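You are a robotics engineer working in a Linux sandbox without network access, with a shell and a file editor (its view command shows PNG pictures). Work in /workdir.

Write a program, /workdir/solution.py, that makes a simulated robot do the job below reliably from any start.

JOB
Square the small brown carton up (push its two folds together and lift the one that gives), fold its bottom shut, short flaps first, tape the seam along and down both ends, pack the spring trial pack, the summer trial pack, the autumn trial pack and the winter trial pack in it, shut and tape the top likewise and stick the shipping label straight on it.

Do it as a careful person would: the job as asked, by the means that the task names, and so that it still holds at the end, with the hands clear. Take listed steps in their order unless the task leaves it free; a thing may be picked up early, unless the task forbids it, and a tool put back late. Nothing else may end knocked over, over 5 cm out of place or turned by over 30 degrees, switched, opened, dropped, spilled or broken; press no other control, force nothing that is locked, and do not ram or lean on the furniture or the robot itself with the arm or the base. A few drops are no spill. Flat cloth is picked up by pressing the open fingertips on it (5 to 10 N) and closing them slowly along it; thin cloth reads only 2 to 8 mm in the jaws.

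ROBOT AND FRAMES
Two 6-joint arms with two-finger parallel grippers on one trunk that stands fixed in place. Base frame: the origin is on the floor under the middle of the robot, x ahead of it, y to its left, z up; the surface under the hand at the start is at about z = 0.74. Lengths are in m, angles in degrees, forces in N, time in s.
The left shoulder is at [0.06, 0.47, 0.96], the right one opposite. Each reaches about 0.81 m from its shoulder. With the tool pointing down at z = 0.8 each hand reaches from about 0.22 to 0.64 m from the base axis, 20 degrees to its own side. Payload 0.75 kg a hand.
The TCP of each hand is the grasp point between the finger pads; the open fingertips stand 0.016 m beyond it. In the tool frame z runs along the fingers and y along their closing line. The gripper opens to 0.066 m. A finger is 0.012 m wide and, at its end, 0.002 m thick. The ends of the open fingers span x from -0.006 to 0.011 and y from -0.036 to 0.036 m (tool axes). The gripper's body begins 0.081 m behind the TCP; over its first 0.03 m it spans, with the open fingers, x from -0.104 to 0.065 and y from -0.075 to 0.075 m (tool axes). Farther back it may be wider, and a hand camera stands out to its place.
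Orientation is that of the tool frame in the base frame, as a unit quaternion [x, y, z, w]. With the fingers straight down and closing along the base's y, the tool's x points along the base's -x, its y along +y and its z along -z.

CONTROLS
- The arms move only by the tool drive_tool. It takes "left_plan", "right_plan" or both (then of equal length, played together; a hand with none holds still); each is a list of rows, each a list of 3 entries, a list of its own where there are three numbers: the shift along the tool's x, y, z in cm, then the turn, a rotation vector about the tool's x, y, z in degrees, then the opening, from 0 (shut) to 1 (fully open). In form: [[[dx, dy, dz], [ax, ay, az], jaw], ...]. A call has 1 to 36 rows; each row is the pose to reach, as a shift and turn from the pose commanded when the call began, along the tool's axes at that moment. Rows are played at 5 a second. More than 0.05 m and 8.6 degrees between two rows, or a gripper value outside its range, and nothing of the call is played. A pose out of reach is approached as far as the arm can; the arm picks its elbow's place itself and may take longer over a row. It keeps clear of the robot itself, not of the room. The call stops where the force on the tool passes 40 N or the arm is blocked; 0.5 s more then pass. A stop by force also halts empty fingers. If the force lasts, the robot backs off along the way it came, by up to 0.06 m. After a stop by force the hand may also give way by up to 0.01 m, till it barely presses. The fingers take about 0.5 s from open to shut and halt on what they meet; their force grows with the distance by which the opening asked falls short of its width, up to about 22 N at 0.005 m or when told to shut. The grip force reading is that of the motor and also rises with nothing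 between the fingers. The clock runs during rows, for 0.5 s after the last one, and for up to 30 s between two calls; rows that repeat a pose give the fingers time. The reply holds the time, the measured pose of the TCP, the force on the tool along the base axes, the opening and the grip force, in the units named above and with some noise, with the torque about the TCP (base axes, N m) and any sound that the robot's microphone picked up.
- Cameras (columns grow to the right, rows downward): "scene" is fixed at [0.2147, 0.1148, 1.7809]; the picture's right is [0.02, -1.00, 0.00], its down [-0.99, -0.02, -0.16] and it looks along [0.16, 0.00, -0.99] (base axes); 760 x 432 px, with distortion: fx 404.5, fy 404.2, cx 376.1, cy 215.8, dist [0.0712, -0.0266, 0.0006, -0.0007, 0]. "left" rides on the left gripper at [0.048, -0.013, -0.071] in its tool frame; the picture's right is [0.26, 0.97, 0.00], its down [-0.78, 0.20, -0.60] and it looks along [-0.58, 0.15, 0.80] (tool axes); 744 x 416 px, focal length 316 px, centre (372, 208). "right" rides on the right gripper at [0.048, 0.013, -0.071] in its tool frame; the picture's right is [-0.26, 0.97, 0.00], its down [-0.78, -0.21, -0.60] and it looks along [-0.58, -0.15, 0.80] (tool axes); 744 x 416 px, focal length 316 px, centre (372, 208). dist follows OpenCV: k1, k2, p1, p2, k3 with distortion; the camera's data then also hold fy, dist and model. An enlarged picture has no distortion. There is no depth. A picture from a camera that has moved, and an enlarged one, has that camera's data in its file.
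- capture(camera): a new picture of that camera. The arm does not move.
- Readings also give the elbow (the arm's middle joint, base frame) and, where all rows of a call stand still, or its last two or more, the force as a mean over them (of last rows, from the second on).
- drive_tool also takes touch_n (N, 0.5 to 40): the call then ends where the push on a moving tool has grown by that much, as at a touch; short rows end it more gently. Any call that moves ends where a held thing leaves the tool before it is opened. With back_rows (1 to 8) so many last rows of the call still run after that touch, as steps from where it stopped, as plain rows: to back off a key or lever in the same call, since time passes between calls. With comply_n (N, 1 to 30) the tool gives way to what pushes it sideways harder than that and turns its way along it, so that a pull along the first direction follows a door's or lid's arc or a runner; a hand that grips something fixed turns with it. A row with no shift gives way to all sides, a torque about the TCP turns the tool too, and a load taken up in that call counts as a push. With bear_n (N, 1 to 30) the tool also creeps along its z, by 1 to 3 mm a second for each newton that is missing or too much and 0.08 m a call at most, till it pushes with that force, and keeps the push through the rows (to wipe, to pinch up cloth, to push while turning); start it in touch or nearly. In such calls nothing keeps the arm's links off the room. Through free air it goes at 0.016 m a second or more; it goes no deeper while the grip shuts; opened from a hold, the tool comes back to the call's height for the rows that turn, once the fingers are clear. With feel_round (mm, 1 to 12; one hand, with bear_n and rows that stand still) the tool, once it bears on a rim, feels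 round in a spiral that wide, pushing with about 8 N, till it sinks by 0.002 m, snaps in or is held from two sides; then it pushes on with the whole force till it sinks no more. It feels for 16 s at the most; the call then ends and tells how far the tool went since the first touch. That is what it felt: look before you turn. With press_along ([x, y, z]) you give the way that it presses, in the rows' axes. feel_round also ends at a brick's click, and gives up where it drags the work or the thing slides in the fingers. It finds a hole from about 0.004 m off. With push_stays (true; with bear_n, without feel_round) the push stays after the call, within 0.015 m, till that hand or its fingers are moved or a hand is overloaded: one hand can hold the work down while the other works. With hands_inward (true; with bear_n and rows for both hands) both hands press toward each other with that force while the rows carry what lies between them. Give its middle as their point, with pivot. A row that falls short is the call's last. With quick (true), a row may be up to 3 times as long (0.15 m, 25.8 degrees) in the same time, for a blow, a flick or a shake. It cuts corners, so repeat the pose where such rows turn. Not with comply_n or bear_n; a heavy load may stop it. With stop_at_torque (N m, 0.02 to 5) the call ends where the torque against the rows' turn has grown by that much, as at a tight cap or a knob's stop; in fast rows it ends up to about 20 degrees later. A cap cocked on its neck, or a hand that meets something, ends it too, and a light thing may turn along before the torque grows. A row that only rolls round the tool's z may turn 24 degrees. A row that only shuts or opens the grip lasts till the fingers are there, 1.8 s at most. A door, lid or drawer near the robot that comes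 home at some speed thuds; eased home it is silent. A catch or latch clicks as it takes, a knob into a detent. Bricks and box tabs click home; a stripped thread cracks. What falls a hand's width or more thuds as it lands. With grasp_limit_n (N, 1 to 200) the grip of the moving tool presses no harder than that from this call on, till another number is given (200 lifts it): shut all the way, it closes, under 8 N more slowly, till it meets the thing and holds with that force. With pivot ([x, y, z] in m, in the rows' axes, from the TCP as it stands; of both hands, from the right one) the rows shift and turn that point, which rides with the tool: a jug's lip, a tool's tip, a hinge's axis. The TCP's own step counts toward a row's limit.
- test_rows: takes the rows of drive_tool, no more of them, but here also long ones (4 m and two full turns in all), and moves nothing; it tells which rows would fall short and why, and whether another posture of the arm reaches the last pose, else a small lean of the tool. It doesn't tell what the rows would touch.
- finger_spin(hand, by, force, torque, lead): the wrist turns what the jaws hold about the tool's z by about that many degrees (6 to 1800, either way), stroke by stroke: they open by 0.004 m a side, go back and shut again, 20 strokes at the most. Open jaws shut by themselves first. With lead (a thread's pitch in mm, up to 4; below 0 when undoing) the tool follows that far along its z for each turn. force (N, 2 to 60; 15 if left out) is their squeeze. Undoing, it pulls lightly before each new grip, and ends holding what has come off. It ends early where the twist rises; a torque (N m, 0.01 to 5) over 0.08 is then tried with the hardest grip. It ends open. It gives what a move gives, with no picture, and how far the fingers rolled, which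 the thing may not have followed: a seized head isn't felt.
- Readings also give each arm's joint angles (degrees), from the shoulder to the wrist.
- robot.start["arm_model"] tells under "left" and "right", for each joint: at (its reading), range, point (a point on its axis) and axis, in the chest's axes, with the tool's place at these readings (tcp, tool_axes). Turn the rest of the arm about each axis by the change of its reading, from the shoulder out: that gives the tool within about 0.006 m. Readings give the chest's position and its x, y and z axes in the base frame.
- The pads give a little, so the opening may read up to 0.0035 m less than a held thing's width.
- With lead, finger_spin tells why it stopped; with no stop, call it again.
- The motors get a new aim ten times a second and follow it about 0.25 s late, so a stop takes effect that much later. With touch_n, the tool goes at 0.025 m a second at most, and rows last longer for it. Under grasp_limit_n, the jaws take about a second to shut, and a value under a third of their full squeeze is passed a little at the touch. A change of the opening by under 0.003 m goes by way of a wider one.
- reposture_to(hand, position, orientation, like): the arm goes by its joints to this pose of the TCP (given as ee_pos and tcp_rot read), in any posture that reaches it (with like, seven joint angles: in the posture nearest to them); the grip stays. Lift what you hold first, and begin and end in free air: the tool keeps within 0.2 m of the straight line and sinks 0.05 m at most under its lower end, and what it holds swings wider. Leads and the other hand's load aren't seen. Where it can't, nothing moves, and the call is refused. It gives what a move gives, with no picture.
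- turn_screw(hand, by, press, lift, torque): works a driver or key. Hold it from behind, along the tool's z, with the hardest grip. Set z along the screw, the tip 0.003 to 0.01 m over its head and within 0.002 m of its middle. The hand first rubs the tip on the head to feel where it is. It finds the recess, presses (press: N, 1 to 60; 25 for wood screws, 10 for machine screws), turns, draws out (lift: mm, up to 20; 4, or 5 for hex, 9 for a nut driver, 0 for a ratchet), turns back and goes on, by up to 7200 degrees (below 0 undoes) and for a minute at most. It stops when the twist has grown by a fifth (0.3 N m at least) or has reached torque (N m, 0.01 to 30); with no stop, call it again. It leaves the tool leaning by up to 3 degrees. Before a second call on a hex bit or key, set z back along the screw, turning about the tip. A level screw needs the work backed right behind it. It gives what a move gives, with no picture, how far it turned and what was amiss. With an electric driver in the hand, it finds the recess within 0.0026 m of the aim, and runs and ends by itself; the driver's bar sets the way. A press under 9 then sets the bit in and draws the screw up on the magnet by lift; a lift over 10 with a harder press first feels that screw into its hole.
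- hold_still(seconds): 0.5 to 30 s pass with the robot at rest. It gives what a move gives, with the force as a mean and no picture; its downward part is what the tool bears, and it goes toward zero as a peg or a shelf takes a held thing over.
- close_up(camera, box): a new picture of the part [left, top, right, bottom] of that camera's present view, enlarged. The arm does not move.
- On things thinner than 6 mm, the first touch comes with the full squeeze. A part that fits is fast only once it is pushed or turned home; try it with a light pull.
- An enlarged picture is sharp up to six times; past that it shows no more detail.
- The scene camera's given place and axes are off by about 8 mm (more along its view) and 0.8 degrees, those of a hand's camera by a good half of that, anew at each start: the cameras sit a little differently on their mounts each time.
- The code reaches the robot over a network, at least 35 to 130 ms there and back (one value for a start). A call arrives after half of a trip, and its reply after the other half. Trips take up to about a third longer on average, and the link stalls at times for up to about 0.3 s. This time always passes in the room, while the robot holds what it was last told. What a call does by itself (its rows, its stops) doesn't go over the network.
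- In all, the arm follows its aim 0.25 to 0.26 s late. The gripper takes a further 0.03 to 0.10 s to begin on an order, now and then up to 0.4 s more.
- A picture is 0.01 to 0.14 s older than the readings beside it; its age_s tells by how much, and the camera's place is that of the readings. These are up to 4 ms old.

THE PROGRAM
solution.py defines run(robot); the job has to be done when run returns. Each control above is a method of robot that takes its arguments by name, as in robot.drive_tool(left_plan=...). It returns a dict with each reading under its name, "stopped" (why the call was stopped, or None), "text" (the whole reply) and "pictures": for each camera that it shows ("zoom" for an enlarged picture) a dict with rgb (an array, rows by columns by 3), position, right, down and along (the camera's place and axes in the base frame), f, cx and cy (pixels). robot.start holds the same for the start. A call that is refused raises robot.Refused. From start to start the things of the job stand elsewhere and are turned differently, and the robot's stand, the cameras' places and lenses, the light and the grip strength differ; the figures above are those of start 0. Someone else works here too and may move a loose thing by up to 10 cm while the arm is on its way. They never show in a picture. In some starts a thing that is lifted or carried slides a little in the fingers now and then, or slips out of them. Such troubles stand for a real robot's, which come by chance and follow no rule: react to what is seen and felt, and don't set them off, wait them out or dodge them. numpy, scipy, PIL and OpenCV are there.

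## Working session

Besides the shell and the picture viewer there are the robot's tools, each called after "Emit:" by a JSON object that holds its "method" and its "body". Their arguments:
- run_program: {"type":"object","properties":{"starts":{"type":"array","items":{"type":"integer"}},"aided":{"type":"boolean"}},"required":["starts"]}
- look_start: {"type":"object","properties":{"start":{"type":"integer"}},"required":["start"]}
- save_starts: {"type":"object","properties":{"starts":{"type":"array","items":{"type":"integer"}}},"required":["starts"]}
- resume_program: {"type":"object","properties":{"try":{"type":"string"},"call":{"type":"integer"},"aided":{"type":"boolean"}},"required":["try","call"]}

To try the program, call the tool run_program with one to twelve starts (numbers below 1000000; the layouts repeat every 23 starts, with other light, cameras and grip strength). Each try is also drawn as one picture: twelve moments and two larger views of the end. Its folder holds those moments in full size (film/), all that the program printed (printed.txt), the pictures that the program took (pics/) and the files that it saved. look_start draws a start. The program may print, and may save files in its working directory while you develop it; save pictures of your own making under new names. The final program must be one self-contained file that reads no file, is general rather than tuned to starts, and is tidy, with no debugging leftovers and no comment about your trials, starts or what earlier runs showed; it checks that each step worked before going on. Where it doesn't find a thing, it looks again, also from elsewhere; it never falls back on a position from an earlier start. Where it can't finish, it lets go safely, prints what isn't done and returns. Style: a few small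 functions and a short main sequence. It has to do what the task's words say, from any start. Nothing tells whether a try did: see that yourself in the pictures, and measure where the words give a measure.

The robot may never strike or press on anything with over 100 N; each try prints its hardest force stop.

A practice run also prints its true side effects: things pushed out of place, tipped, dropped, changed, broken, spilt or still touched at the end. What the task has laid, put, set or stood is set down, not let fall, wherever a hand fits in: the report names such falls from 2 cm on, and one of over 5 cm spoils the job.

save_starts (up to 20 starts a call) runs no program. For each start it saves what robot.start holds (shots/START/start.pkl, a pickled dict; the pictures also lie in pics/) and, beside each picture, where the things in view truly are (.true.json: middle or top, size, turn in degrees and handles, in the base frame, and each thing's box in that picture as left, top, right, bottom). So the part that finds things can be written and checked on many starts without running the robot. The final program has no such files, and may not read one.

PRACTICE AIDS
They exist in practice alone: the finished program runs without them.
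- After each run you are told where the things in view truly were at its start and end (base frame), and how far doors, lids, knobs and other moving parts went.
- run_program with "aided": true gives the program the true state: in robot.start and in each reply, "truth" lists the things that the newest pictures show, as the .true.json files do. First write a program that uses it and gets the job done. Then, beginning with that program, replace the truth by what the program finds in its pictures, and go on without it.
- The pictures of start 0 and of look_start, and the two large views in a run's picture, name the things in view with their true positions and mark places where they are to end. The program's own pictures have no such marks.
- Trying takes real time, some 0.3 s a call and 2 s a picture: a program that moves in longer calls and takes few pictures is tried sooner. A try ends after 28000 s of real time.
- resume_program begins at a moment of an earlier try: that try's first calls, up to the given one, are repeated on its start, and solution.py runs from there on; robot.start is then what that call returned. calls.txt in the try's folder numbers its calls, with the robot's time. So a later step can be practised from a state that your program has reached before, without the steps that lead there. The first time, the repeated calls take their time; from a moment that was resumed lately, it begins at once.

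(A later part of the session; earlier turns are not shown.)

```bash
cd /workdir && sed -n 330,690p src/job.py
```

```text
        overbend(rig, eye, C, angle)
    if eye.tube(C)[1] < 65:
        raise Failed("the carton has sprung back")


def stand_on_end(rig, eye):
    """Take the squared carton by its two near short flaps and stand it up with these flaps on top."""
    def middle(C=None):
        C, angle = eye.tube(C)
        return C @ shift(0.085 * cosd(angle), 0, 0.076)

    def grip(side, M, back=0.0, jaw=0.0):
        lean = np.interp(eye.edge, [0.27, 0.32], [62, 76])
        return M @ finger([mirror(side) * 0.11, -0.092, 0.012], 90 + 12 * mirror(side), lean) @ shift(0, 0, -back), jaw

    M = approach(rig, lambda M: middle(lifted(M, -0.076)), middle(), lambda s, M: grip(s, lifted(M, 0.1), 0.07)[0])
    both(rig, grip, (lifted(M, 0.01), 0.045, 1.0))
    both(rig, grip, (lifted(M, 0.005), 0, 1.0), step=0.012)
    rig.move(0.0, 0.0)
    foot = FLAP + HEIGHT / 2
    goal = shift(0, -0.018, foot) @ site(eye, *FOLDING) @ turn(Z, -3)
    swing = [lifted(T, TABLE + 0.03 + foot * sind(a) + WIDTH / 2 * cosd(a) - T[2, 3]) @ turn(X, -a)
             for T, a in zip(between(M, goal, 1, 1, 6), range(15, 91, 15))]
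    both(rig, grip, (lifted(M, 0.04),), *[(T,) for T in swing], step=0.015, angle=5)
    both(rig, grip, (lifted(goal, 0.003) @ turn(X, -90),), step=0.008)
    rig.move(1.0, 1.0)
    both(rig, grip, (lifted(goal, 0.04) @ turn(X, -90), 0.035, 1.0), step=0.015)
    park(rig)


# -------------------------------------------------------- moving the carton

def bring(rig, eye, B, state, goal, reach=0.02, angle=7):
    """Pinch the carton by its end walls and shift it until it stands at the goal; returns where it stands."""
    full = B[2, 3] < UPSIDE_DOWN[2, 3] - 0.01 and state != OPEN
    squeeze, up = (0.02, 0.006) if full else (0.013, 0.015)

    def pinch(side, B, inset, up=0.0):
        lean, swing, roll = (42, np.interp(eye.edge, [0.26, 0.32], [15, 26]), 180) if side == "right" else (30, 0, 0)
        wall = [mirror(side) * (HINGE[0] + BOARD / 2 - inset), 0, 0]
        return B @ shift(0, 0, up - HEIGHT / 2) @ turn(X, swing) @ finger(wall, inward(side), lean, roll)

    B = eye.box(B, state)[0]
    goal = aim = lifted(site(eye, *goal), B[2, 3] - TABLE)
    for _ in range(3):
        if close(B, goal, reach, angle):
            return B
        B = approach(rig, lambda B: eye.box(B, state)[0], B, lambda s, B: pinch(s, B, -0.04, 0.11))
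        both(rig, pinch, (B, -0.025))
        both(rig, pinch, (B, squeeze), step=0.008)
        both(rig, pinch, *[(T, squeeze, up) for T in [B] + between(B, aim, 1, 10)], (aim, squeeze), step=0.012, angle=5)
        both(rig, pinch, (aim, 0), (aim, -0.028), step=0.008)
        both(rig, pinch, (aim, -0.028, 0.1))
        park(rig)
        B = eye.box(aim, state)[0]
        aim = shift(np.clip(goal[:3, 3] - B[:3, 3], -0.02, 0.02) / 2) @ goal
    if not close(B, goal, 2 * reach, 2 * angle):
        raise Failed("the carton has not followed the hands")
    return B


def turn_over(rig, eye):
    """Pinch the end walls between the shut fingertips, lift the carton and roll it onto its taped bottom."""
    def pinch(side, M, angle, inset=0.018):
        wall = [mirror(side) * (HINGE[0] + BOARD / 2 - inset), 0, 0]
        return M @ turn(X, -angle) @ finger(wall, inward(side), 90 - 38 * cosd(angle), 90 * mirror(side))

    B = bring(rig, eye, UPSIDE_DOWN, SHUT, FOLDING)
    B = approach(rig, lambda B: eye.box(B, SHUT)[0], B, lambda s, B: pinch(s, lifted(B, 0.044), 0, -0.045), 0.0)
    start, end = B @ shift(0, -0.003, -0.061), shift(-0.005, 0.035, 0.07) @ site(eye, *FOLDING)
    high = lifted(end, 0.105)
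    both(rig, pinch, (start, 0, -0.025))
    both(rig, pinch, (start, 0), step=0.008)
    both(rig, pinch, (lifted(start, 0.025), 0), (high, 0), step=0.02)
    both(rig, pinch, *[(high, a) for a in np.linspace(0, 180, 27)[1:]], angle=8.5)
    both(rig, pinch, (lifted(end, 0.03), 180), step=0.02)
    both(rig, pinch, (end, 180), (end, 180, 0), (end, 180, -0.025), step=0.008)
    both(rig, pinch, (lifted(end, 0.17), 180, -0.05))
    park(rig)


# ------------------------------------------------------------------- flaps

def edge_grip(side, B, angle, u=0.085, jaw=0.0):
    """A hand on its own end of a long flap that is folded by the angle: the left takes the far flap."""
    m = mirror(side)
    return B @ shift(0, -m * HINGE[1], 0) @ turn(X, -m * angle) @ finger([m * u, 0, 0.05], inward(side), 78, 180), jaw


def fold_short_flaps(rig, eye, B, give):
    """Push both short flaps down; the right hand, astride the near long flap, then rolls that over them."""
    def left(B, u, z, jaw=1.0):
        return B @ finger([-u, 0.03 - jaw * JAW / 2, z], 0, 55, 180), jaw

    def right(B, u, z, jaw=1.0, angle=0):
        return B @ shift(0, -HINGE[1], z) @ turn(X, -angle) @ finger([u, 0, 0.0003 * angle], 180, 48, 180), jaw

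    def push(side, B, a, up=0.0, out=0.0):
        u, z = HINGE[0] + out - 0.04 * sind(a) + 0.004 * cosd(a), 0.04 * cosd(a) + 0.004 * sind(a) - 0.005
        return (left if side == "left" else right)(B, u, z + up)

    B = approach(rig, lambda B: eye.box(B, OPEN)[0], B, lambda s, B: push(s, B, 0, 0.09, 0.035)[0])
    both(rig, push, (B, 0, 0.01, 0.025))
    both(rig, push, (B, 0, 0.008), (B, 25, 0.005), (B, 50), (B, 75, -0.002), (B, 90, -0.01), step=0.008); eye.note("short")
    rig.move([left(B, 0.07, -0.011, j) for j in (0.8, 0.6, 0.4, 0.2, 0, 0)] + [left(B, 0.066, -0.018 - give, 0)],
             [right(B, 0.073, -0.007 - give, j) for j in (0.85, 0.7, 0.55, 0.4, 0.25, 0.16)] + [right(B, 0.074, -0.012 - give, 0.16)], step=0.008)
    rig.go("right", right(B, 0.074, -0.015 - give, 0.16, 32), right(B, 0.074, -0.01 - give, 0.16, 50), 0.05, step=0.008, angle=5); eye.note("tucked")
    rig.go("left", left(B, 0.085, 0.015, 0), left(B, 0.14, 0.04, 0), step=0.015)
    return B, [right(B, 0.074, -0.012 - give, 0.12, 34), right(B, 0.074, -0.005, 0.16, 18), right(B, 0.08, 0.012, 0.4, 18)]


def fold_long_flaps(rig, eye, B, far, unroll):
    """Roll both long flaps down by their ends and press them flat, so that their creases give."""
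    def grips(side, *angles):
        return [edge_grip(side, B, a) for a in angles]

    def press(v, z, jaw=1.0):
        return B @ finger([-0.03, v, z], 0, 30, 180), jaw

    rig.go("left", edge_grip("left", B, far, 0.145, 0.8), step=0.015)
    rig.go("left", edge_grip("left", B, far, jaw=0.8), 0.0, step=0.012)
    if not 0.001 < rig.width("left") < 0.012:
        raise Failed("the far long flap is not between the fingers")
    rig.go("left", *grips("left", *np.linspace(far, 42, 5)[1:]), step=0.008, angle=6)
    rig.move(grips("left", 50, 55), unroll + [edge_grip("right", B, 18, 0.088, 0.55), 0.0], step=0.012); eye.note("out")
    rig.move(grips("left", 55, 55, 55, 65, 75, 84), grips("right", 20, 35, 50, 62, 72, 78), step=0.008, angle=6); eye.note("near")
    rig.go("left", *grips("left", 65, 42), 0.3, edge_grip("left", B, 42, 0.14, 0.3), step=0.012)
    rig.go("left", (lifted(edge_grip("left", B, 20, 0.14)[0], 0.04), 1.0), press(0.014, 0.09), press(0.014, 0.05), step=0.02)
    rig.go("left", press(0.004, 0.03), press(0, 0.014, 0.8), press(0, 0.004, 0.65), step=0.008); eye.note("on")
    rig.move([None, press(0, -0.006, 0.6), press(0, -0.024, 0.6), None],
             [0.15, edge_grip("right", B, 78, 0.115, 0.15), edge_grip("right", B, 78, 0.15, 0.15)], step=0.008); eye.note("both")
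    rig.move([press(0, 0, 0.7), press(0, 0.03, 0.9), press(0, 0.1)], [(lifted(edge_grip("right", B, 45, 0.19)[0], 0.05), 1.0)], step=0.012)
    park(rig)


def fold_flaps(rig, eye, B):
    """Fold the flaps that are on top, the short ones first; the long ones spring back halfway and hold them."""
    B = bring(rig, eye, B, OPEN, FOLDING, 0.05, 14)
    far = eye.box(B, OPEN)[1]["far"]
    B, unroll = fold_short_flaps(rig, eye, B, 0.006 if B[2, 3] > UPRIGHT[2, 3] + 0.01 else 0.0)
    fold_long_flaps(rig, eye, B, far, unroll)
    flaps = eye.box(B, FOLDED)[1]
    if min(flaps["left"], flaps["right"]) < 75 or min(flaps["near"], flaps["far"]) < 33:
        raise Failed("the flaps have not stayed folded")


# -------------------------------------------------------------------- tape

def gun_grip(G):
    """The pose and posture that take the gun's handle, turned a little where that keeps the wrist off its limits."""
    options = []
    for by in range(-20, 21, 4):
        T = turn(Z, by, apply(G, HANDLE)) @ G @ holding(42)
        for near in ([0, 0, 90, 50, -30, 130], [0, 0, 90, 130, 30, 50]):
            q = [np.array(near, float)]
            for h in (0, 0.04, 0.08, 0.12):
                q.append(joints("right", lifted(T, h), q[-1]) if q[-1] is not None else None)
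            if q[-1] is not None and q[1][3] > 0 and q[1][5] > -10:
                options.append((min(20, *[min(margin(p), abs(p[4])) for p in q[1:]]) - 0.4 * abs(by), T, q[3]))
    if not options:
        raise Failed("the tape gun is out of reach")
    return max(options, key=lambda o: o[0])[1:]


def holding(droop):
    """The tool's pose in the gun's frame."""
    return tool(HANDLE, [sind(droop), 0, -cosd(droop)], x=X)


class Gun:
    """The tape gun in the right hand, steered by its roller in the carton's frame."""

    def __init__(self, rig, eye):
        self.rig, self.B, self.off = rig, None, np.zeros(3)
        self.roller = apply(inv(holding(45)), ROLLER)
        G = eye.gun()
        for _ in range(4):
            T, q = gun_grip(G)
            rig.repose("right", lifted(T, 0.08), q)
            G, before = eye.gun_by_hand(G), G
            if close(G, before, 0.025, 10):
                break
        self.rest = turn(Z, heading(G[:3, 0]) - heading(before[:3, 0]), G[:3, 3]) @ shift(G[:3, 3] - before[:3, 3]) @ T
        settle(rig, "right", lifted(self.rest, 0.05))
        rig.go("right", lifted(rig.aim["right"], -0.05), step=0.012)
        rig.go("right", 0.0)
        if not 0.017 < rig.width("right") < 0.027:
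            raise Failed("the tape gun's handle is not between the fingers")
        rig.load = "the tape gun"
        rig.go("right", lifted(self.rest, 0.06), step=0.01)
        rig.go("right", lifted(self.rest, 0.2), step=0.02)
        self.posture = rig.angles("right")

    def put_back(self):
        rig, high = self.rig, lifted(self.rest, 0.2)
        rig.glide(right=(high, joints("right", high, self.posture)), rate=6)
        rig.go("right", lifted(self.rest, 0.04), step=0.02)
        rig.load = None
        rig.go("right", lifted(self.rest, -0.003), None, step=0.006)
        rig.go("right", 1.0)
        rig.go("right", lifted(self.rest, 0.12), step=0.015)
        T = finger(PARK["right"], 0, 10)
        rig.repose("right", T, posture("right", T))

    def pose(self, p, pitch):
        """The tool's pose that has the roller at p and the gun pitched forward by so many degrees."""
        T = self.B @ turn(Y, pitch) @ tool([0, 0, 0], -Y, x=-Z) @ holding(45)
        return shift(apply(self.B, p) - apply(T, self.roller)) @ T

    def now(self):
        return apply(inv(self.B) @ self.rig.pose("right"), self.roller)

    def learn(self, axis, value):
        """The roller is known to be at this value along one of the carton's axes."""
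        self.roller = self.roller + self.rig.pose("right")[:3, :3].T @ self.B[:3, axis] * (value - self.now()[axis])

    def to(self, u, z, pitch, press=(0, 0), tries=2, step=0.006):
        """Roll to a place on the seam's plane, aiming beyond it by press and correcting the sag in the other directions."""
        free = np.array([press[0] == 0, 1, press[1] == 0])
        for k in range(tries + 1):
            self.rig.go("right", self.pose(self.off + [u + press[0], 0, z + press[1]], pitch), step=step, angle=5)
            error = ([u, 0, z] - self.now()) * free
            if np.abs(error).max() > 0.04:
                raise Failed("the tape gun is caught")
            if np.abs(error).max() < 0.004 or k == tries:
                break
            self.off = np.clip(self.off + 0.8 * error, -0.025, 0.025)


def hold_shut(rig, eye, B):
    """Press both long flaps flat with the left fingers astride the seam; returns where the carton then stands."""
    def astride(B, z):
        return B @ finger([-0.07, 0, z], 0, 36)

    rig.fly(astride(B, 0.12), jaw=1.0)
    B = eye.box(B, FOLDED)[0]
    rig.go("left", astride(B, 0.065))
    off = settle(rig, "left", astride(B, 0.065))
    rig.go("left", off @ astride(B, 0.025), (off @ astride(B, 0.012), 0.75), (off @ astride(B, 0), 0.55), astride(B, -0.021), step=0.006)
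    B, flaps = eye.box(B, SHUT)
    if min(flaps["near"], flaps["far"]) < 80:
        raise Failed("the long flaps are not pressed flat")
    return B


def lay_tape(rig, eye, gun):
    """Roll the tape up the right end wall, along the seam and down the left end wall."""
    B, wall, top = gun.B, HINGE[0] + BOARD / 2 + 0.0115, 0.0135
    gun.to(wall + 0.035, -0.058, 20, step=0.02); eye.note("beside", gun)
    gun.learn(1, eye.roll(B))
    gun.to(wall + 0.035, -0.058, 20)
    for u in np.arange(wall - 0.01, wall - 0.075, -0.007):
        gun.to(u + 0.036, -0.058, 20, (-0.036, 0), 0)
        if gun.now()[0] - u - gun.off[0] > 0.021:
            break
    else:
        raise Failed("the roller has not met the end wall")
    gun.learn(0, wall - 0.012); eye.note("wall", gun)
    press = (-0.036 - gun.off[0], 0)
    gun.to(wall, -0.025, 20, press, 1)
    for z in np.arange(-0.012, 0.05, 0.007):
        gun.to(wall, z, 20, press, 0); eye.note("climb", gun)
        if gun.now()[0] < wall - 0.023:
            break
    gun.learn(2, top + 0.005)
    gun.to(0.085, top, 10, (0, -0.022), 0); eye.note("top", gun)
    gun.to(0.01, top, -8, (0, -0.022), 1)
    gun.learn(2, top - 0.002); eye.note("half", gun)
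    rig.go("left", lifted(rig.aim["left"], 0.07), step=0.008)
    aside = B @ finger([-0.03, 0.052, 0.015], -65, 50)
    rig.go("left", (lifted(aside, 0.025), 0.0))
    settle(rig, "left", aside)
    rig.go("left", lifted(rig.aim["left"], -0.042), step=0.006)
    gun.to(-0.105, top, -15, (0, -0.022), 1); eye.note("end", gun)
    gun.to(-0.108, 0.022, -25, tries=0)
    gun.to(-0.14, 0.012, -60)
    gun.to(-0.135, -0.008, -60, tries=1)
    gun.to(-wall, -0.008, -60, (0.035, 0), 0); eye.note("far wall", gun)
    gun.to(-wall, -0.058, -60, (0.035, 0), 1); eye.note("down", gun)
    gun.to(-0.15, -0.055, -60, tries=0)
    gun.to(-0.16, 0.07, -45, tries=0, step=0.015)


def tape_seam(rig, eye, B):
    B = bring(rig, eye, B, FOLDED, TAPING, 0.018, 5)
    gun = Gun(rig, eye)
    try:
        gun.B = B
        T = gun.pose([0.17, 0, 0.05], 10)
        rig.glide(right=(T, joints("right", T, EASY)), rate=6)
        gun.B = hold_shut(rig, eye, B)
        lay_tape(rig, eye, gun)
    finally:
        rig.go("left", lifted(rig.pose("left"), 0.08), step=0.012)
        park(rig, "left")
        if rig.load:
            u = gun.now()[0]
            gun.to(u + 0.02 * np.sign(u), 0.1, -20, tries=0, step=0.02)
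            gun.to(0.17, 0.1, 0, tries=0, step=0.03)
            gun.put_back()
    if not eye.taped(gun.B):
        raise Failed("the tape does not cover the seam and both ends")


# ------------------------------------------------------------------- label

def take_label(rig, eye):
    """Pinch the end of the label that stands out of the feeder and draw the label off."""
    def pinch(L, x, z=0.0):
        return L @ finger([x - LABEL[0] / 2, 0, z], 0, 70, -90)

    L = eye.label()
    for _ in range(4):
        rig.fly(pinch(L, -0.05, 0.08), jaw=0.6)
        L, before = eye.label(L), L
        if close(L, before, 0.015, 6):
            break
    rig.go("left", pinch(L, -0.025))
    off = settle(rig, "left", pinch(L, -0.025))
    rig.go("left", off @ pinch(L, 0.018), 0.0, step=0.01); eye.note("pinched")
    rig.go("left", off @ pinch(L, -0.045, 0.015), off @ pinch(L, -0.1, 0.06), off @ pinch(L, -0.11, 0.16), step=0.01)


def stick_label(rig, eye):
    """Lay the label along the top, hold it down with the right hand while the left lets go, and rub it on."""
    B = eye.box(UPRIGHT, SHUT)[0]
    L = B @ shift(0, 0.028, BOARD / 2)

    def hold(x, z):
        return L @ finger([0.018 - LABEL[0] / 2 + x, 0, z], 0, 70, -90)

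    def rub(x, y, z, jaw=0.6):
        return L @ finger([x, y, z], 180, 25, 180), jaw

    take_label(rig, eye)
    rig.fly(hold(0.02, 0.1))
    off = settle(rig, "left", hold(0.02, 0.085)); eye.note("hover")
    rig.go("left", off @ hold(0.02, 0.06), off @ hold(0.006, 0.03), off @ hold(0, 0.008), step=0.006); eye.note("laid")
    rig.fly(right=rub(0.035, 0, 0.08)[0], jaw=0.6)
    rig.go("right", rub(0.035, 0, 0.02))
    rig.go("right", rub(0.035, 0, -0.012), rub(0.015, 0, -0.012), step=0.006); eye.note("held")
    rig.go("left", 0.2, off @ hold(-0.04, 0.006), step=0.005); eye.note("out")
    rig.go("left", off @ hold(-0.06, 0.1))
    park(rig, "left"); eye.note("alone")
    rig.go("right", rub(-0.055, 0, -0.012), rub(-0.055, 0, 0.025), step=0.008); eye.note("rubbed")
    rig.go("right", rub(0, 0, 0.08))
    park(rig, "right"); eye.note("end")


# --------------------------------------------------------------------- job

def steps():
    piles = {1: 0.0, -1: 0.0}
    return ([("making room", set_aside, name) for name in PACKS]
            + [("squaring the carton up", square_up), ("standing it on end", stand_on_end),
               ("folding the bottom", fold_flaps, UPSIDE_DOWN), ("taping the bottom", tape_seam, UPSIDE_DOWN),
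               ("turning it over", turn_over), ("opening the top", spread_flap)]
            + [("packing the %s pack" % name, pack, name, piles) for name in PACKS]
            + [("folding the top", fold_flaps, UPRIGHT), ("taping the top", tape_seam, UPRIGHT), ("sticking the label on", stick_label)])
```

```bash
cd /workdir && cat src/aided.py src/dev.py; cat tmp/hist.py tmp/dm.py; grep -n "def square" -A60 runs/024_start11/solution.py | head -110
```

```text
class TrueEye:
    """aided stand-in for the eye: takes the same pictures, answers from the truth"""
    def __init__(s,g):
        s.g=g; s.n=0; s.last=None; os.makedirs('data',exist_ok=True)
    @property
    def edge(s):
        if not hasattr(s.g,'edge'):
            pic=s.g.look('scene'); xs=np.arange(0.12,0.42,0.002); ys=np.arange(0.05,0.45,0.004)
            uv=project(pic,np.stack([*np.meshgrid(xs,ys,indexing='ij'),np.full((len(xs),len(ys)),0.74)],-1)).astype(np.float32)
            b=np.median(cv2.remap(np.ascontiguousarray(pic['rgb']),uv[...,0],uv[...,1],cv2.INTER_LINEAR).astype(float).sum(2),1); s.g.edge=xs[np.argmax(b[3:]-b[:-3])+1]; log('edge',s.g.edge)
        return s.g.edge
    def keep(s,tag,pic,**k):
        g=s.g; p=dict(pic); p['rgb']=cv2.imencode('.png',pic['rgb'])[1]
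        pickle.dump(dict(tag=tag,pic=p,now=g.robot.now,truth=dict(g.robot.truth),last={a:b for a,b in g.last.items() if a not in('pictures','truth')},aim=g.aim,**k),open('data/%04d_%s.pkl'%(g.robot.n,tag),'wb'))
    def zoom(s,tag,P,half=135,**k): s.keep(tag,peek(s.g,P,half)['pictures']['zoom'],**k)
    def scene(s,tag):
        if s.last!=s.g.robot.n: s.keep(tag,s.g.look('scene')); s.last=s.g.robot.n
    def pack(s,name):
        if not isinstance(s.last,tuple) or s.last[1]!=s.g.robot.n: s.scene('scene')
        t=s.g.robot.truth[name+' trial pack']
        if t['tilt']>20: log('TILTED',t)
        return TP(s.g,name+' trial pack'),PACK
    def pack_by_hand(s,name,P,size):
        s.keep('handpack',s.g.look('left'),name=name,guess=P)
        if name+' trial pack' not in s.g.robot.now: s.scene('scene')
        Q=TP(s.g,name+' trial pack'); return Q
    def packed(s,name):
        if 'packing' not in s.g.task: return False
        B=s.box(UPRIGHT,OPEN)[0]; p=apply(inv(B),s.g.robot.truth[name+' trial pack']['centre'])
        if abs(p[0])<0.11 and abs(p[1])<0.07:
            if name in s.g.task: log(name,'in at',p.round(3),s.g.robot.truth[name+' trial pack']['tilt'])
            return True
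    def flat(s,C=None): return s.tube(C)[0]
    def tube(s,C=None):
        if C is None: s.scene('scene')
        s.zoom('tube',apply(CF(s.g),[0.05,0,0.04]),165); C=CF(s.g); a=wall(s.g); log('  tube',C[:2,3].round(3),round(heading(C[:3,0])),round(a)); return C,a
    def flaps(s):
        t=s.g.robot.now; up=BF(s.g)[2,3]>0.88; w='bottom' if up else 'top'
        names=dict(left='left',right='right',near='front' if up else 'back',far='back' if up else 'front')
        return {k:s.g.robot.truth.get('C %s %s flap'%(n,w),{}).get('now',0) for k,n in names.items()}
    def box(s,B,state):
        if s.last==('box',s.g.robot.n): return BF(s.g),s.flaps()
        c=s.g.robot.truth.get('C') or s.g.robot.truth['C inside']
        s.zoom('box',(BF(s.g)[:3,3] if c.get('tilt',0)>45 else B[:3,3]),state=state,guess=B); s.last=('box',s.g.robot.n)
        B2=BF(s.g); f=s.flaps(); c=s.g.robot.now.get('C',{}); log('  box #%d'%s.g.robot.n,state,B2[:3,3].round(3),round(heading(B2[:3,0])),{k[0]:round(v) for k,v in f.items()},'wall',round(wall(s.g)),'tilt',c.get('tilt'))
        if abs(B2[2,3]-B[2,3])>0.01 or abs(c.get('tilt',90)-90)>8 or wall(s.g)<65: raise Failed('the carton does not stand as it should')
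        return B2,f
    def gun(s):
        s.scene('scene'); s.zoom('gun',GF(s.g)[:3,3],90); log('  gun',gunlog(s.g)); return GF(s.g)
    def gun_by_hand(s,G):
        s.keep('handgun',s.g.look('right'),guess=G); return GF(s.g)
    def roll(s,B):
        s.zoom('roll',apply(B,[0.1,0,0]),110,B=B); s.keep('leftroll',s.g.look('left'),B=B); return apply(inv(B)@gun_true(s.g),ROLLER)[1]
    def taped(s,B):
        B,f=s.box(B,SHUT)
        return min(f['near'],f['far'])>85
    def label(s,L=None):
        if 'label' not in s.g.task and hasattr(s,'L'): return s.L
        s.scene('scene'); t=s.g.robot.truth['shipping label']; s.zoom('label',t['centre'],80); s.last=s.g.robot.n
        t=s.g.robot.truth['shipping label']; s.L=place(t['centre'][0],t['centre'][1],t['yaw']+90,t['centre'][2]); return s.L
    def note(s,tag,gun=None):
        g=s.g; t=g.robot.truth
        s.zoom('note',apply(CF(g),[0.03,0,0.06]) if not isinstance(tag,str) else BF(g)[:3,3],135,note=tag); F=[g.force(h).round(0).astype(int) for h in SIDES]
        if not isinstance(tag,str): log('   ',tag,round(wall(g)),CF(g)[:2,3].round(3),round(heading(CF(g)[:3,0])),*F); return
        B=BF(g); x=''
        if gun: x=' '.join(map(str,[*[np.round(v,3) if not isinstance(v,str) else v for v in roller(g,B)[1:]],'read',gun.now().round(3),'off',gun.off.round(3)]))
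        elif tag in('pinched','hover','laid','held','alone','rubbed','end') or tag=='out' and 'label' in g.task:
            l=t['shipping label']; x='label %s %s %s'%(apply(inv(B),l['centre']).round(3),round(wrap(l['yaw']+90-heading(B[:3,0]))),l['tilt'])
        log('   ',tag,'#%d'%g.robot.n,B[:2,3].round(3),round(heading(B[:3,0])),[round(v) for v in s.flaps().values()],*F,x)
def job(robot,run=None,ck=None,stop=None,Eye=TrueEye,tries=2):
    g,x=begin(robot,run,ck); eye=Eye(g); todo=steps(); first=x.get('k',0)
    for t in todo:
        if t[1] is pack and 'piles' in x: t[3].update(x['piles'])
    if not run: park(g)
    for k,(what,step,*a) in list(enumerate(todo))[first:stop]:
        g.task=what; checkpoint(g,'s%d'%k,k=k,piles=todo[10][3]); log('==',k,what)
        try: persist(g,eye,step,*a,tries=tries)
        except Failed as e: log('GAVE UP',what,e); return
    checkpoint(g,'s%d'%(k+1),k=k+1,piles=todo[10][3]); log('FINISHED',g.last['clock'])
def print(*a,**k):
    import builtins; builtins.print(*a,**k)
    if not k and LOG is not sys.stdout: log('PRINT',*a)


# ================= development only
import pickle, time, os, sys, json
np.set_printoptions(precision=4, suppress=True, linewidth=200)
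LOG=open('log.txt','a') if os.path.basename(os.path.dirname(os.getcwd()))=='runs' else sys.stdout
def log(*a):
    print(*a,file=LOG); LOG.flush()
class Spy:
    def __init__(s,robot):
        s.g=None; s.r=robot; s.start=robot.start; s.Refused=robot.Refused; s.n=0; s.truth={}; s.note(robot.start); s.hist=[]
    def note(s,r):
        if 'truth' in r:
            s.now={t['name'].replace('small brown carton','C').strip():t for t in r['truth']}
            s.truth.update(s.now)
    def __getattr__(s,name):
        f=getattr(s.r,name)
        def call(**kw):
            if s.g is not None and s.n: snap(s.g,str(s.n))
            r=f(**kw); s.n+=1; s.note(r)
            s.hist.append((s.n,name,kw,{k:v for k,v in r.items() if k!='pictures'}))
            lines=[l for l in r['text'].split('\n') if not l.strip().startswith(('clock','left_','right_','chest','left j','right j','stops so far')) and l.strip() and 'times; it has' not in l]
            if (r.get('stopped') and 'as much as was asked' not in r['stopped']) or (not r.get('stopped') and lines and name not in('capture','close_up')): log('  #%d %s:'%(s.n,name),str(r.get('stopped') or '')[:90],'|',' / '.join(l[:200] for l in lines if l not in str(r.get('stopped')) and str(r.get('stopped')) not in l))
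            return r
        return call
Rig.warn=lambda s,side,worst,B,q: log('  LIMIT',side,round(worst,1),B[:3,3],q.round(0))
def show(g,h,tag=''):
    P=g.pose(h); A=g.aim[h]
    log(tag,h[0],'#%d t%.0f'%(g.robot.n,g.last['clock']),'p',P[:3,3],'e',((P-A)[:3,3]*1000).round(0),rotvec(P@inv(A)).round(1),'F',g.force(h),'M',g.last[h+'_moment'],'w',g.width(h),'q',g.angles(h).round(0))
def st(g,tag='',cap=False):
    if cap: g.look('scene')
    t=g.robot.now
    s=' '.join(''.join(w[0] for w in k.split()[1:])+'=%.0f'%v['now'] for k,v in sorted(t.items()) if 'now' in v and abs(v['now'])>=2 and k not in('C back wall','C right wall'))
    c=t.get('C')
    log(tag,'#%d'%g.robot.n,s,'|',(c['centre'],c['yaw'],c['tilt']) if c else None,'| F',g.force('left'),g.force('right'))
def project(pic,P):
    d=np.array(P,float)-pic['position']
    x=d@pic['right']/(d@pic['along']); y=d@pic['down']/(d@pic['along'])
    if 'dist' in pic:
        k1,k2,p1,p2,k3=pic['dist']; r2=x*x+y*y; s=1+k1*r2+k2*r2*r2+k3*r2**3
        x,y=x*s+2*p1*x*y+p2*(r2+2*x*x),y*s+p1*(r2+2*y*y)+2*p2*x*y
    return np.stack([pic['cx']+pic['f']*x,pic['cy']+pic.get('fy',pic['f'])*y],-1)
def peek(g,P,half=130,cam='scene'):
    pic=g.scene0 if cam=='scene' else g.look(cam)
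    u,v=project(pic,P); H,W=pic['rgb'].shape[:2]
    hw=half*(pic['f']/450 if cam=='scene' else 1); hh=hw*H/W
    u=np.clip(u,hw,W-hw); v=np.clip(v,hh,H-hh)
    return g.robot.close_up(camera=cam,box=[int(u-hw),int(v-hh),int(u+hw),int(v+hh)])
def snap(g,name,**extra):
    os.makedirs('ck',exist_ok=True)
    d={k:v for k,v in g.__dict__.items() if k not in('robot','scene0')}
    d['last']={k:v for k,v in d['last'].items() if k!='pictures'}
    pickle.dump((d,extra,g.robot.n,g.robot.truth,{k:(v if k!='rgb' else np.zeros(v.shape[:2]+(0,))) for k,v in g.scene0.items()}),open('ck/%s.pkl'%name,'wb'))
def checkpoint(g,name,**extra):
    snap(g,name,**extra); log('CK',name,'call',g.robot.n,'t',g.last['clock'])
def begin(robot,run=None,name=None):
    spy=Spy(robot)
    if run is None:
        g=Rig(spy); g.scene0=robot.start.get('pictures',{}).get('scene') or g.look('scene'); spy.g=g; return g,{}
    import glob
    d,extra,n,truth,scene0=pickle.load(open(glob.glob('/workdir/runs/%s*/ck/%s.pkl'%(run if isinstance(run,str) else '%03d_'%run,name))[0],'rb')); g=Rig.__new__(Rig); g.__dict__.update(d); g.robot=spy; spy.n=n; spy.truth={**truth,**spy.truth}
    g.scene0=scene0; spy.g=g; log('resumed at',n,'clock',g.last['clock'],robot.start.get('clock'))
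    return g,extra
def CF(g):
    t=g.robot.truth
    if 'C' in g.robot.now or 'C inside' not in g.robot.now:
        c=t['C']; return shift(c['centre'][0],c['centre'][1],0.74)@turn(Z,c['yaw'])
    c=t['C inside']; return shift(c['top'][0],c['top'][1],0.74)@turn(Z,c['yaw'])@shift(0,0.045,0)
def touch(g,h,d=(0,0,-0.05),n=6):
    return not g.go(h,shift(d)@g.aim[h],step=0.004,touch_n=n)
def watch(side,P,frm,d=0.25):
    """pose from which the hand's camera looks at P from the direction frm"""
    s=mirror(side); al=unit([-0.58,-0.15*s,0.80]); dn=unit([-0.78,-0.21*s,-0.60])
    cam=tool([0.048,0.013*s,-0.071],al,y=dn); frm=unit(frm)
    return tool(np.array(P)+d*frm,-frm,y=Z)@inv(cam)
def wall(g):
    t=g.robot.now
    for k in('C left wall','C right wall'):
        if k in t: return t[k]['now']
    if 'C back wall' in t: return 180-t['C back wall']['now']
    t=g.robot.truth
    return t['C left wall']['now']

def variant(options):
    import fcntl
    with open('/workdir/tmp/counter','a+') as f:
        fcntl.flock(f,fcntl.LOCK_EX); f.seek(0); n=len(f.read()); f.write('x')
    v=options[n%len(options)]; log('VARIANT',v,time.strftime('%H:%M:%S')); return v
ROLLER=np.array([0.106,-0.060,0])
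def gun_at(p,travel,phi):
    travel=unit(travel); down=-Z
    G=np.eye(4); G[:3,0]=cosd(phi)*down+sind(phi)*travel; G[:3,1]=sind(phi)*down-cosd(phi)*travel; G[:3,2]=np.cross(travel,down)
    G[:3,3]=np.array(p)-G[:3,:3]@ROLLER; return G
NAMES=('spring','summer','autumn','winter')
def TP(g,name):
    t=g.robot.truth[name]; return place(t['centre'][0],t['centre'][1],t['yaw'])
def clear_packs(g):
    for n in NAMES:
        g.look('scene') if n=='spring' else None
        P=TP(g,n+' trial pack'); o=outline(P,PACK,2)
        if o[:,1].min()<0.18 and o[:,0].min()<0.55:
            grip=take_pack(g,P); show(g,'left',n)
            if grip is None: log('MISSED',n); g.go('left',1.0); g.go('left',lifted(g.aim['left'],0.1)); continue
            S=free_spot([(TP(g,m+' trial pack'),PACK) for m in NAMES if m!=n]+[(TP(g,'label feeder'),[0.12,0.20])],grip)
            set_pack(g,S@grip); g.look('scene'); g.robot.truth[n+' trial pack']={'centre':S[:3,3],'yaw':heading(S[:3,0])}; log(n,'to',S[:2,3],heading(S[:3,0]),g.robot.now.get(n+' trial pack',{}).get('centre'))
def dump(g,*keys):
    for k,v in sorted(g.robot.now.items()):
        if k.startswith(keys or 'C'): log('   ',k,{a:b for a,b in v.items() if a not in('name','box','moves','shut_open','handles','size')})
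def stroke(g,side,ways,q=None):
    A=g.aim[side]; q=g.angles(side); w=99
    for B in ways:
        m,q=follow(side,between(A,B,0.02,5),q); w=min(w,m); A=B
    return w,q
def BF(g):
    t=g.robot.now
    if 'C' in t:
        c=t['C']; up=c['centre'][2]>0.83
        return place(c['centre'][0],c['centre'][1],c['yaw'],0.917 if up else 0.845)@shift(0,0.0768 if up else -0.0768,0)
    t=t.get('C inside') or g.robot.truth['C inside']
    return place(t['top'][0],t['top'][1],t['yaw'],0.917 if t['top'][2]>0.88 else 0.845)
class Dry:
    """kinematic stand-in for the robot"""
    Refused=Exception; n=0
    def __init__(s,aim=None,q=None):
        s.aim=aim or {h:finger(PARK[h],0,10) for h in SIDES}; s.q=q or {h:joints(h,s.aim[h],np.array([0,0,90,0,60,0.])) for h in SIDES}
        s.w={h:0.066 for h in SIDES}; s.t=0; s.verbose=False; s.start=s.reply()
    def reply(s):
        r={'clock':s.t,'text':'','stopped':None,'pictures':{'scene':{'rgb':np.zeros((432,760,3)),'position':np.array([.2,0,1.8]),'right':-Y,'down':-X,'along':-Z,'f':400,'cx':380,'cy':216}}}
        for h in SIDES:
            r.update({h+'_ee_pos':s.aim[h][:3,3].tolist(),h+'_tcp_rot':Rotation.from_matrix(s.aim[h][:3,:3]).as_quat().tolist(),h+'_joint angles':np.insert(s.q[h],2,0).tolist(),h+'_gripper_width':s.w[h],h+'_ft_force':[0,0,0],h+'_moment':[0,0,0]})
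        return r
    def drive_tool(s,**kw):
        out=''
        for h in SIDES:
            rows=kw.get(h+'_plan')
            if not rows: continue
            n=len(rows)
            A=s.aim[h]; worst=99; fast=0; low=99
            for d,a,j in rows:
                T=A@twist([*(np.array(d)/100),*a]); q=joints(h,T,s.q[h]); worst=min(worst,margin(q))
                if q is not None: fast=max(fast,np.abs(q-s.q[h]).max()); s.q[h]=q; low=min(low,q[2])
            s.aim[h]=T; s.w[h]=j*JAW
            out+=' %s m%.0f f%.0f e%.0f %s'%(h[0],worst,fast,low,s.q[h].round(0).astype(int))
        s.t+=n/5+0.5; print('  dry t%.0f'%s.t,out); return s.reply()
    def reposture_to(s,hand,position,orientation,like):
        T=shift(position); T[:3,:3]=Rotation.from_quat(orientation).as_matrix(); s.aim[hand]=T; s.q[hand]=joints(hand,T,np.delete(like,2)); print('  repose',hand,s.q[hand].round(0)); return s.reply()
    def capture(s,**k): return s.reply()
    close_up=hold_still=capture
def dry(): return Rig(Dry())
def GF(g):
    t=g.robot.truth['red tape gun']; return place(t['centre'][0],t['centre'][1],t['yaw'],0.769)@shift(0.036,0.008,0)
def hold(beta): return tool([-0.078,-0.024,0],[sind(beta),0,-cosd(beta)],x=X)
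def gunlog(g):
    t=g.robot.now.get('red tape gun'); return t and (t['centre'],t['yaw'],t['tilt'],t['handles'])
def gun_true(g):
    t=g.robot.truth['red tape gun']; c=np.array(t['centre']); d=np.array(t['handles'][0])-c
    y=(g.pose('right')@inv(hold(45)))[:3,1]
    A=tool(c,d,y=y); R=tool([-0.036,-0.008,0],[-0.0943,-0.0167,0],y=Y)
    return A@inv(R)
def roller(g,B):
    G=inv(B)@gun_true(g); return 'roller',apply(G,ROLLER),'phi %.0f side %.0f'%(heading([-G[2,0],-G[0,0]]),np.degrees(np.arcsin(G[2,2])))
import pickle,sys,glob,numpy as np
from scipy.spatial.transform import Rotation as R
np.set_printoptions(precision=3,suppress=True,linewidth=200)
run,side,a,b=sys.argv[1],sys.argv[2],int(sys.argv[3]),int(sys.argv[4])
for n in range(a,b+1):
    try: d=pickle.load(open(glob.glob('runs/%s*/ck/%d.pkl'%(run,n))[0],'rb'))[0]
    except Exception as e: continue
    l=d['last']
    for h in (['left','right'] if side=='b' else ['left' if side=='l' else 'right']):
        A=d['aim'][h]; p=np.array(l[h+'_ee_pos']); Rm=R.from_quat(l[h+'_tcp_rot']).as_matrix()
        print(n,h[0],'t%.0f'%l['clock'],p,'e',((p-A[:3,3])*1000).round(0),R.from_matrix(Rm@A[:3,:3].T).as_rotvec(degrees=True).round(0),'F',np.round(l[h+'_ft_force']),'w%.3f'%l[h+'_gripper_width'],np.round(np.delete(l[h+'_joint angles'],2)).astype(int),(l['stopped'] or '')[:40])
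# montage of recorded data pictures: dm.py run pattern cols width [first last]
import sys,glob,pickle,cv2,numpy as np,re
from PIL import Image
run,pat,cols,w=sys.argv[1],sys.argv[2],int(sys.argv[3]),int(sys.argv[4]); a,b=(int(sys.argv[5]),int(sys.argv[6])) if len(sys.argv)>5 else (0,9999)
ims=[]
for f in sorted(glob.glob('runs/%s*/data/*.pkl'%run)):
    n=int(f.split('/')[-1][:4])
    if not re.search(pat,f.split('/')[-1]) or not a<=n<=b: continue
    d=pickle.load(open(f,'rb')); im=cv2.imdecode(d['pic']['rgb'],1); im=cv2.resize(im,(w,int(w*0.568)),interpolation=cv2.INTER_AREA)
    g=np.percentile(im,97); im=np.clip(im*(230/max(g,120)),0,255).astype(np.uint8)
    cv2.putText(im,'%s %d %s'%(f.split('/')[1][4:].replace('start',''),n,d.get('note',d['tag'])),(3,14),0,0.5,(255,255,0),1); ims.append(im)
while len(ims)%cols: ims.append(ims[0]*0)
Image.fromarray(np.vstack([np.hstack(ims[i:i+cols]) for i in range(0,len(ims),cols)])).save('tmp/a.png'); print(len(ims))
480:def square(g,mode):
481-    C=CF(g); push=fold_hands(C)[1]
482-    def block(u,z,jaw=1.0,lean=30): return C@finger([u,0,z],0,lean,-90)@shift(0,-jaw*JAW/2,0),jaw
483-    g.move([block(-0.13,0.10),block(-0.13,0.03)],[push(0.28,0.10),push(0.28,0.03)])
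484-    for h in SIDES: touch(g,h)
485-    zl=g.aim['left'][2,3]-block(0,0)[0][2,3]+0.003; zr=g.aim['right'][2,3]-push(0,0)[0][2,3]+0.003; log('z',zl,zr)
486-    g.move(block(-0.11+0.022,zl),push(0.26-0.034,zr),step=0.008); st(g,'push')
487-    def arc(a,e,t,low):
488-        P=np.array([0.11+0.15*cosd(a),0.15*sind(a)]); d=unit(P+[0.11,0]); P=P-e*d
489-        return push(P[0],P[1]-low+zr,t)
490-    def say(a): log(a,wall(g),g.force('left'),g.force('right'),CF(g)[:2,3])
491-    for a,el,e,t,w,ll in ((10,.022,.034,10,1,30),(20,.022,.034,10,0.7,30),(30,.02,.03,10,0.3,30),(45,.015,.025,10,0,33),(60,.012,.02,5,0,38),(72,.01,.016,0,0,42)):
492-        g.move(block(-0.11+el,zl,w,ll),arc(a,e,t,0.012*min(1,a/30)),step=0.008,angle=4); say(a)
493-    peek(g,apply(C,[0.0,0,0.05]),150)
494-    if mode=='wedge':
495-        g.move(block(-0.11+.008,zl,0,42),arc(85,0.01,-12,0.022),step=0.008,angle=4); say(85); peek(g,apply(C,[0.0,0,0.05]),150)
496-        g.move([block(-0.15,zl+0.01,0,42),block(-0.24,0.1,0)],None,step=0.012); say('gone')
497-        for a,t in ((100,-20),(115,-20),(132,-20)):
498-            g.move(None,arc(a,0.005,t,0.022),step=0.008,angle=4); peek(g,apply(C,[0.0,0,0.05]),150); say(a)
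499-        g.move(None,[arc(110,0,-15,0.01),arc(90,-0.005,-5,0),arc(70,-0.02,10,0),push(0.2,0.22)],step=0.012)
500-    else:
501-        g.move([block(-0.115,zl,0,42)],[arc(50,0,10,0.012),arc(25,-0.01,10,0.012),push(0.30,0.06),push(0.30,0.15)],step=0.012); say('rest')
502-        def jaws(a,down,e=0.0):
503-            b=0.033; return C@finger([0.11+0.15*cosd(a)-b/np.tan(np.radians(max(a,60)))-e,0,0.15*sind(a)-b-down],180,30,90)@shift(0,0.033,0),1.0
504-        g.move(block(-0.11+0.008,zl,0,42),[jaws(22,-0.05,-0.04),jaws(22,0,-0.04),jaws(22,0,0.008),jaws(32,0,0.012)],step=0.012); say('caught'); peek(g,apply(C,[0.0,0,0.05]),150)
505-        for a,d in ((45,0.0),(60,0.003),(75,0.008),(85,0.016)):
506-            g.move(None,jaws(a,d,0.012),step=0.008); say(a)
507-        peek(g,apply(C,[0.0,0,0.05]),150)
508-        g.move([block(-0.15,zl+0.01,0,42),block(-0.24,0.1,0)],None,step=0.012); say('gone')
509-        for a in (100,115,132):
510-            g.move(None,jaws(a,0.016,0.008),step=0.008); say(a)
511-        peek(g,apply(C,[0.0,0,0.05]),150)
512-        g.move(None,[jaws(110,0.008),jaws(90,0),jaws(75,-0.02,-0.02),jaws(75,-0.08,-0.04)],step=0.012)
513-    peek(g,apply(C,[0.0,0,0.05]),150); say('released')
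514-    park(g); st(g,'later',cap=True); checkpoint(g,'square')
515-def run(robot):
516-    g,_=begin(robot); v=variant(['wedge','jaws'])
517-    park(g); clear_packs(g); park(g); g.look('scene')
518-    drag_flat(g,CF(g),C0); park(g); st(g,'dragged',cap=True); checkpoint(g,'dragged')
519-    square(g,v)
```

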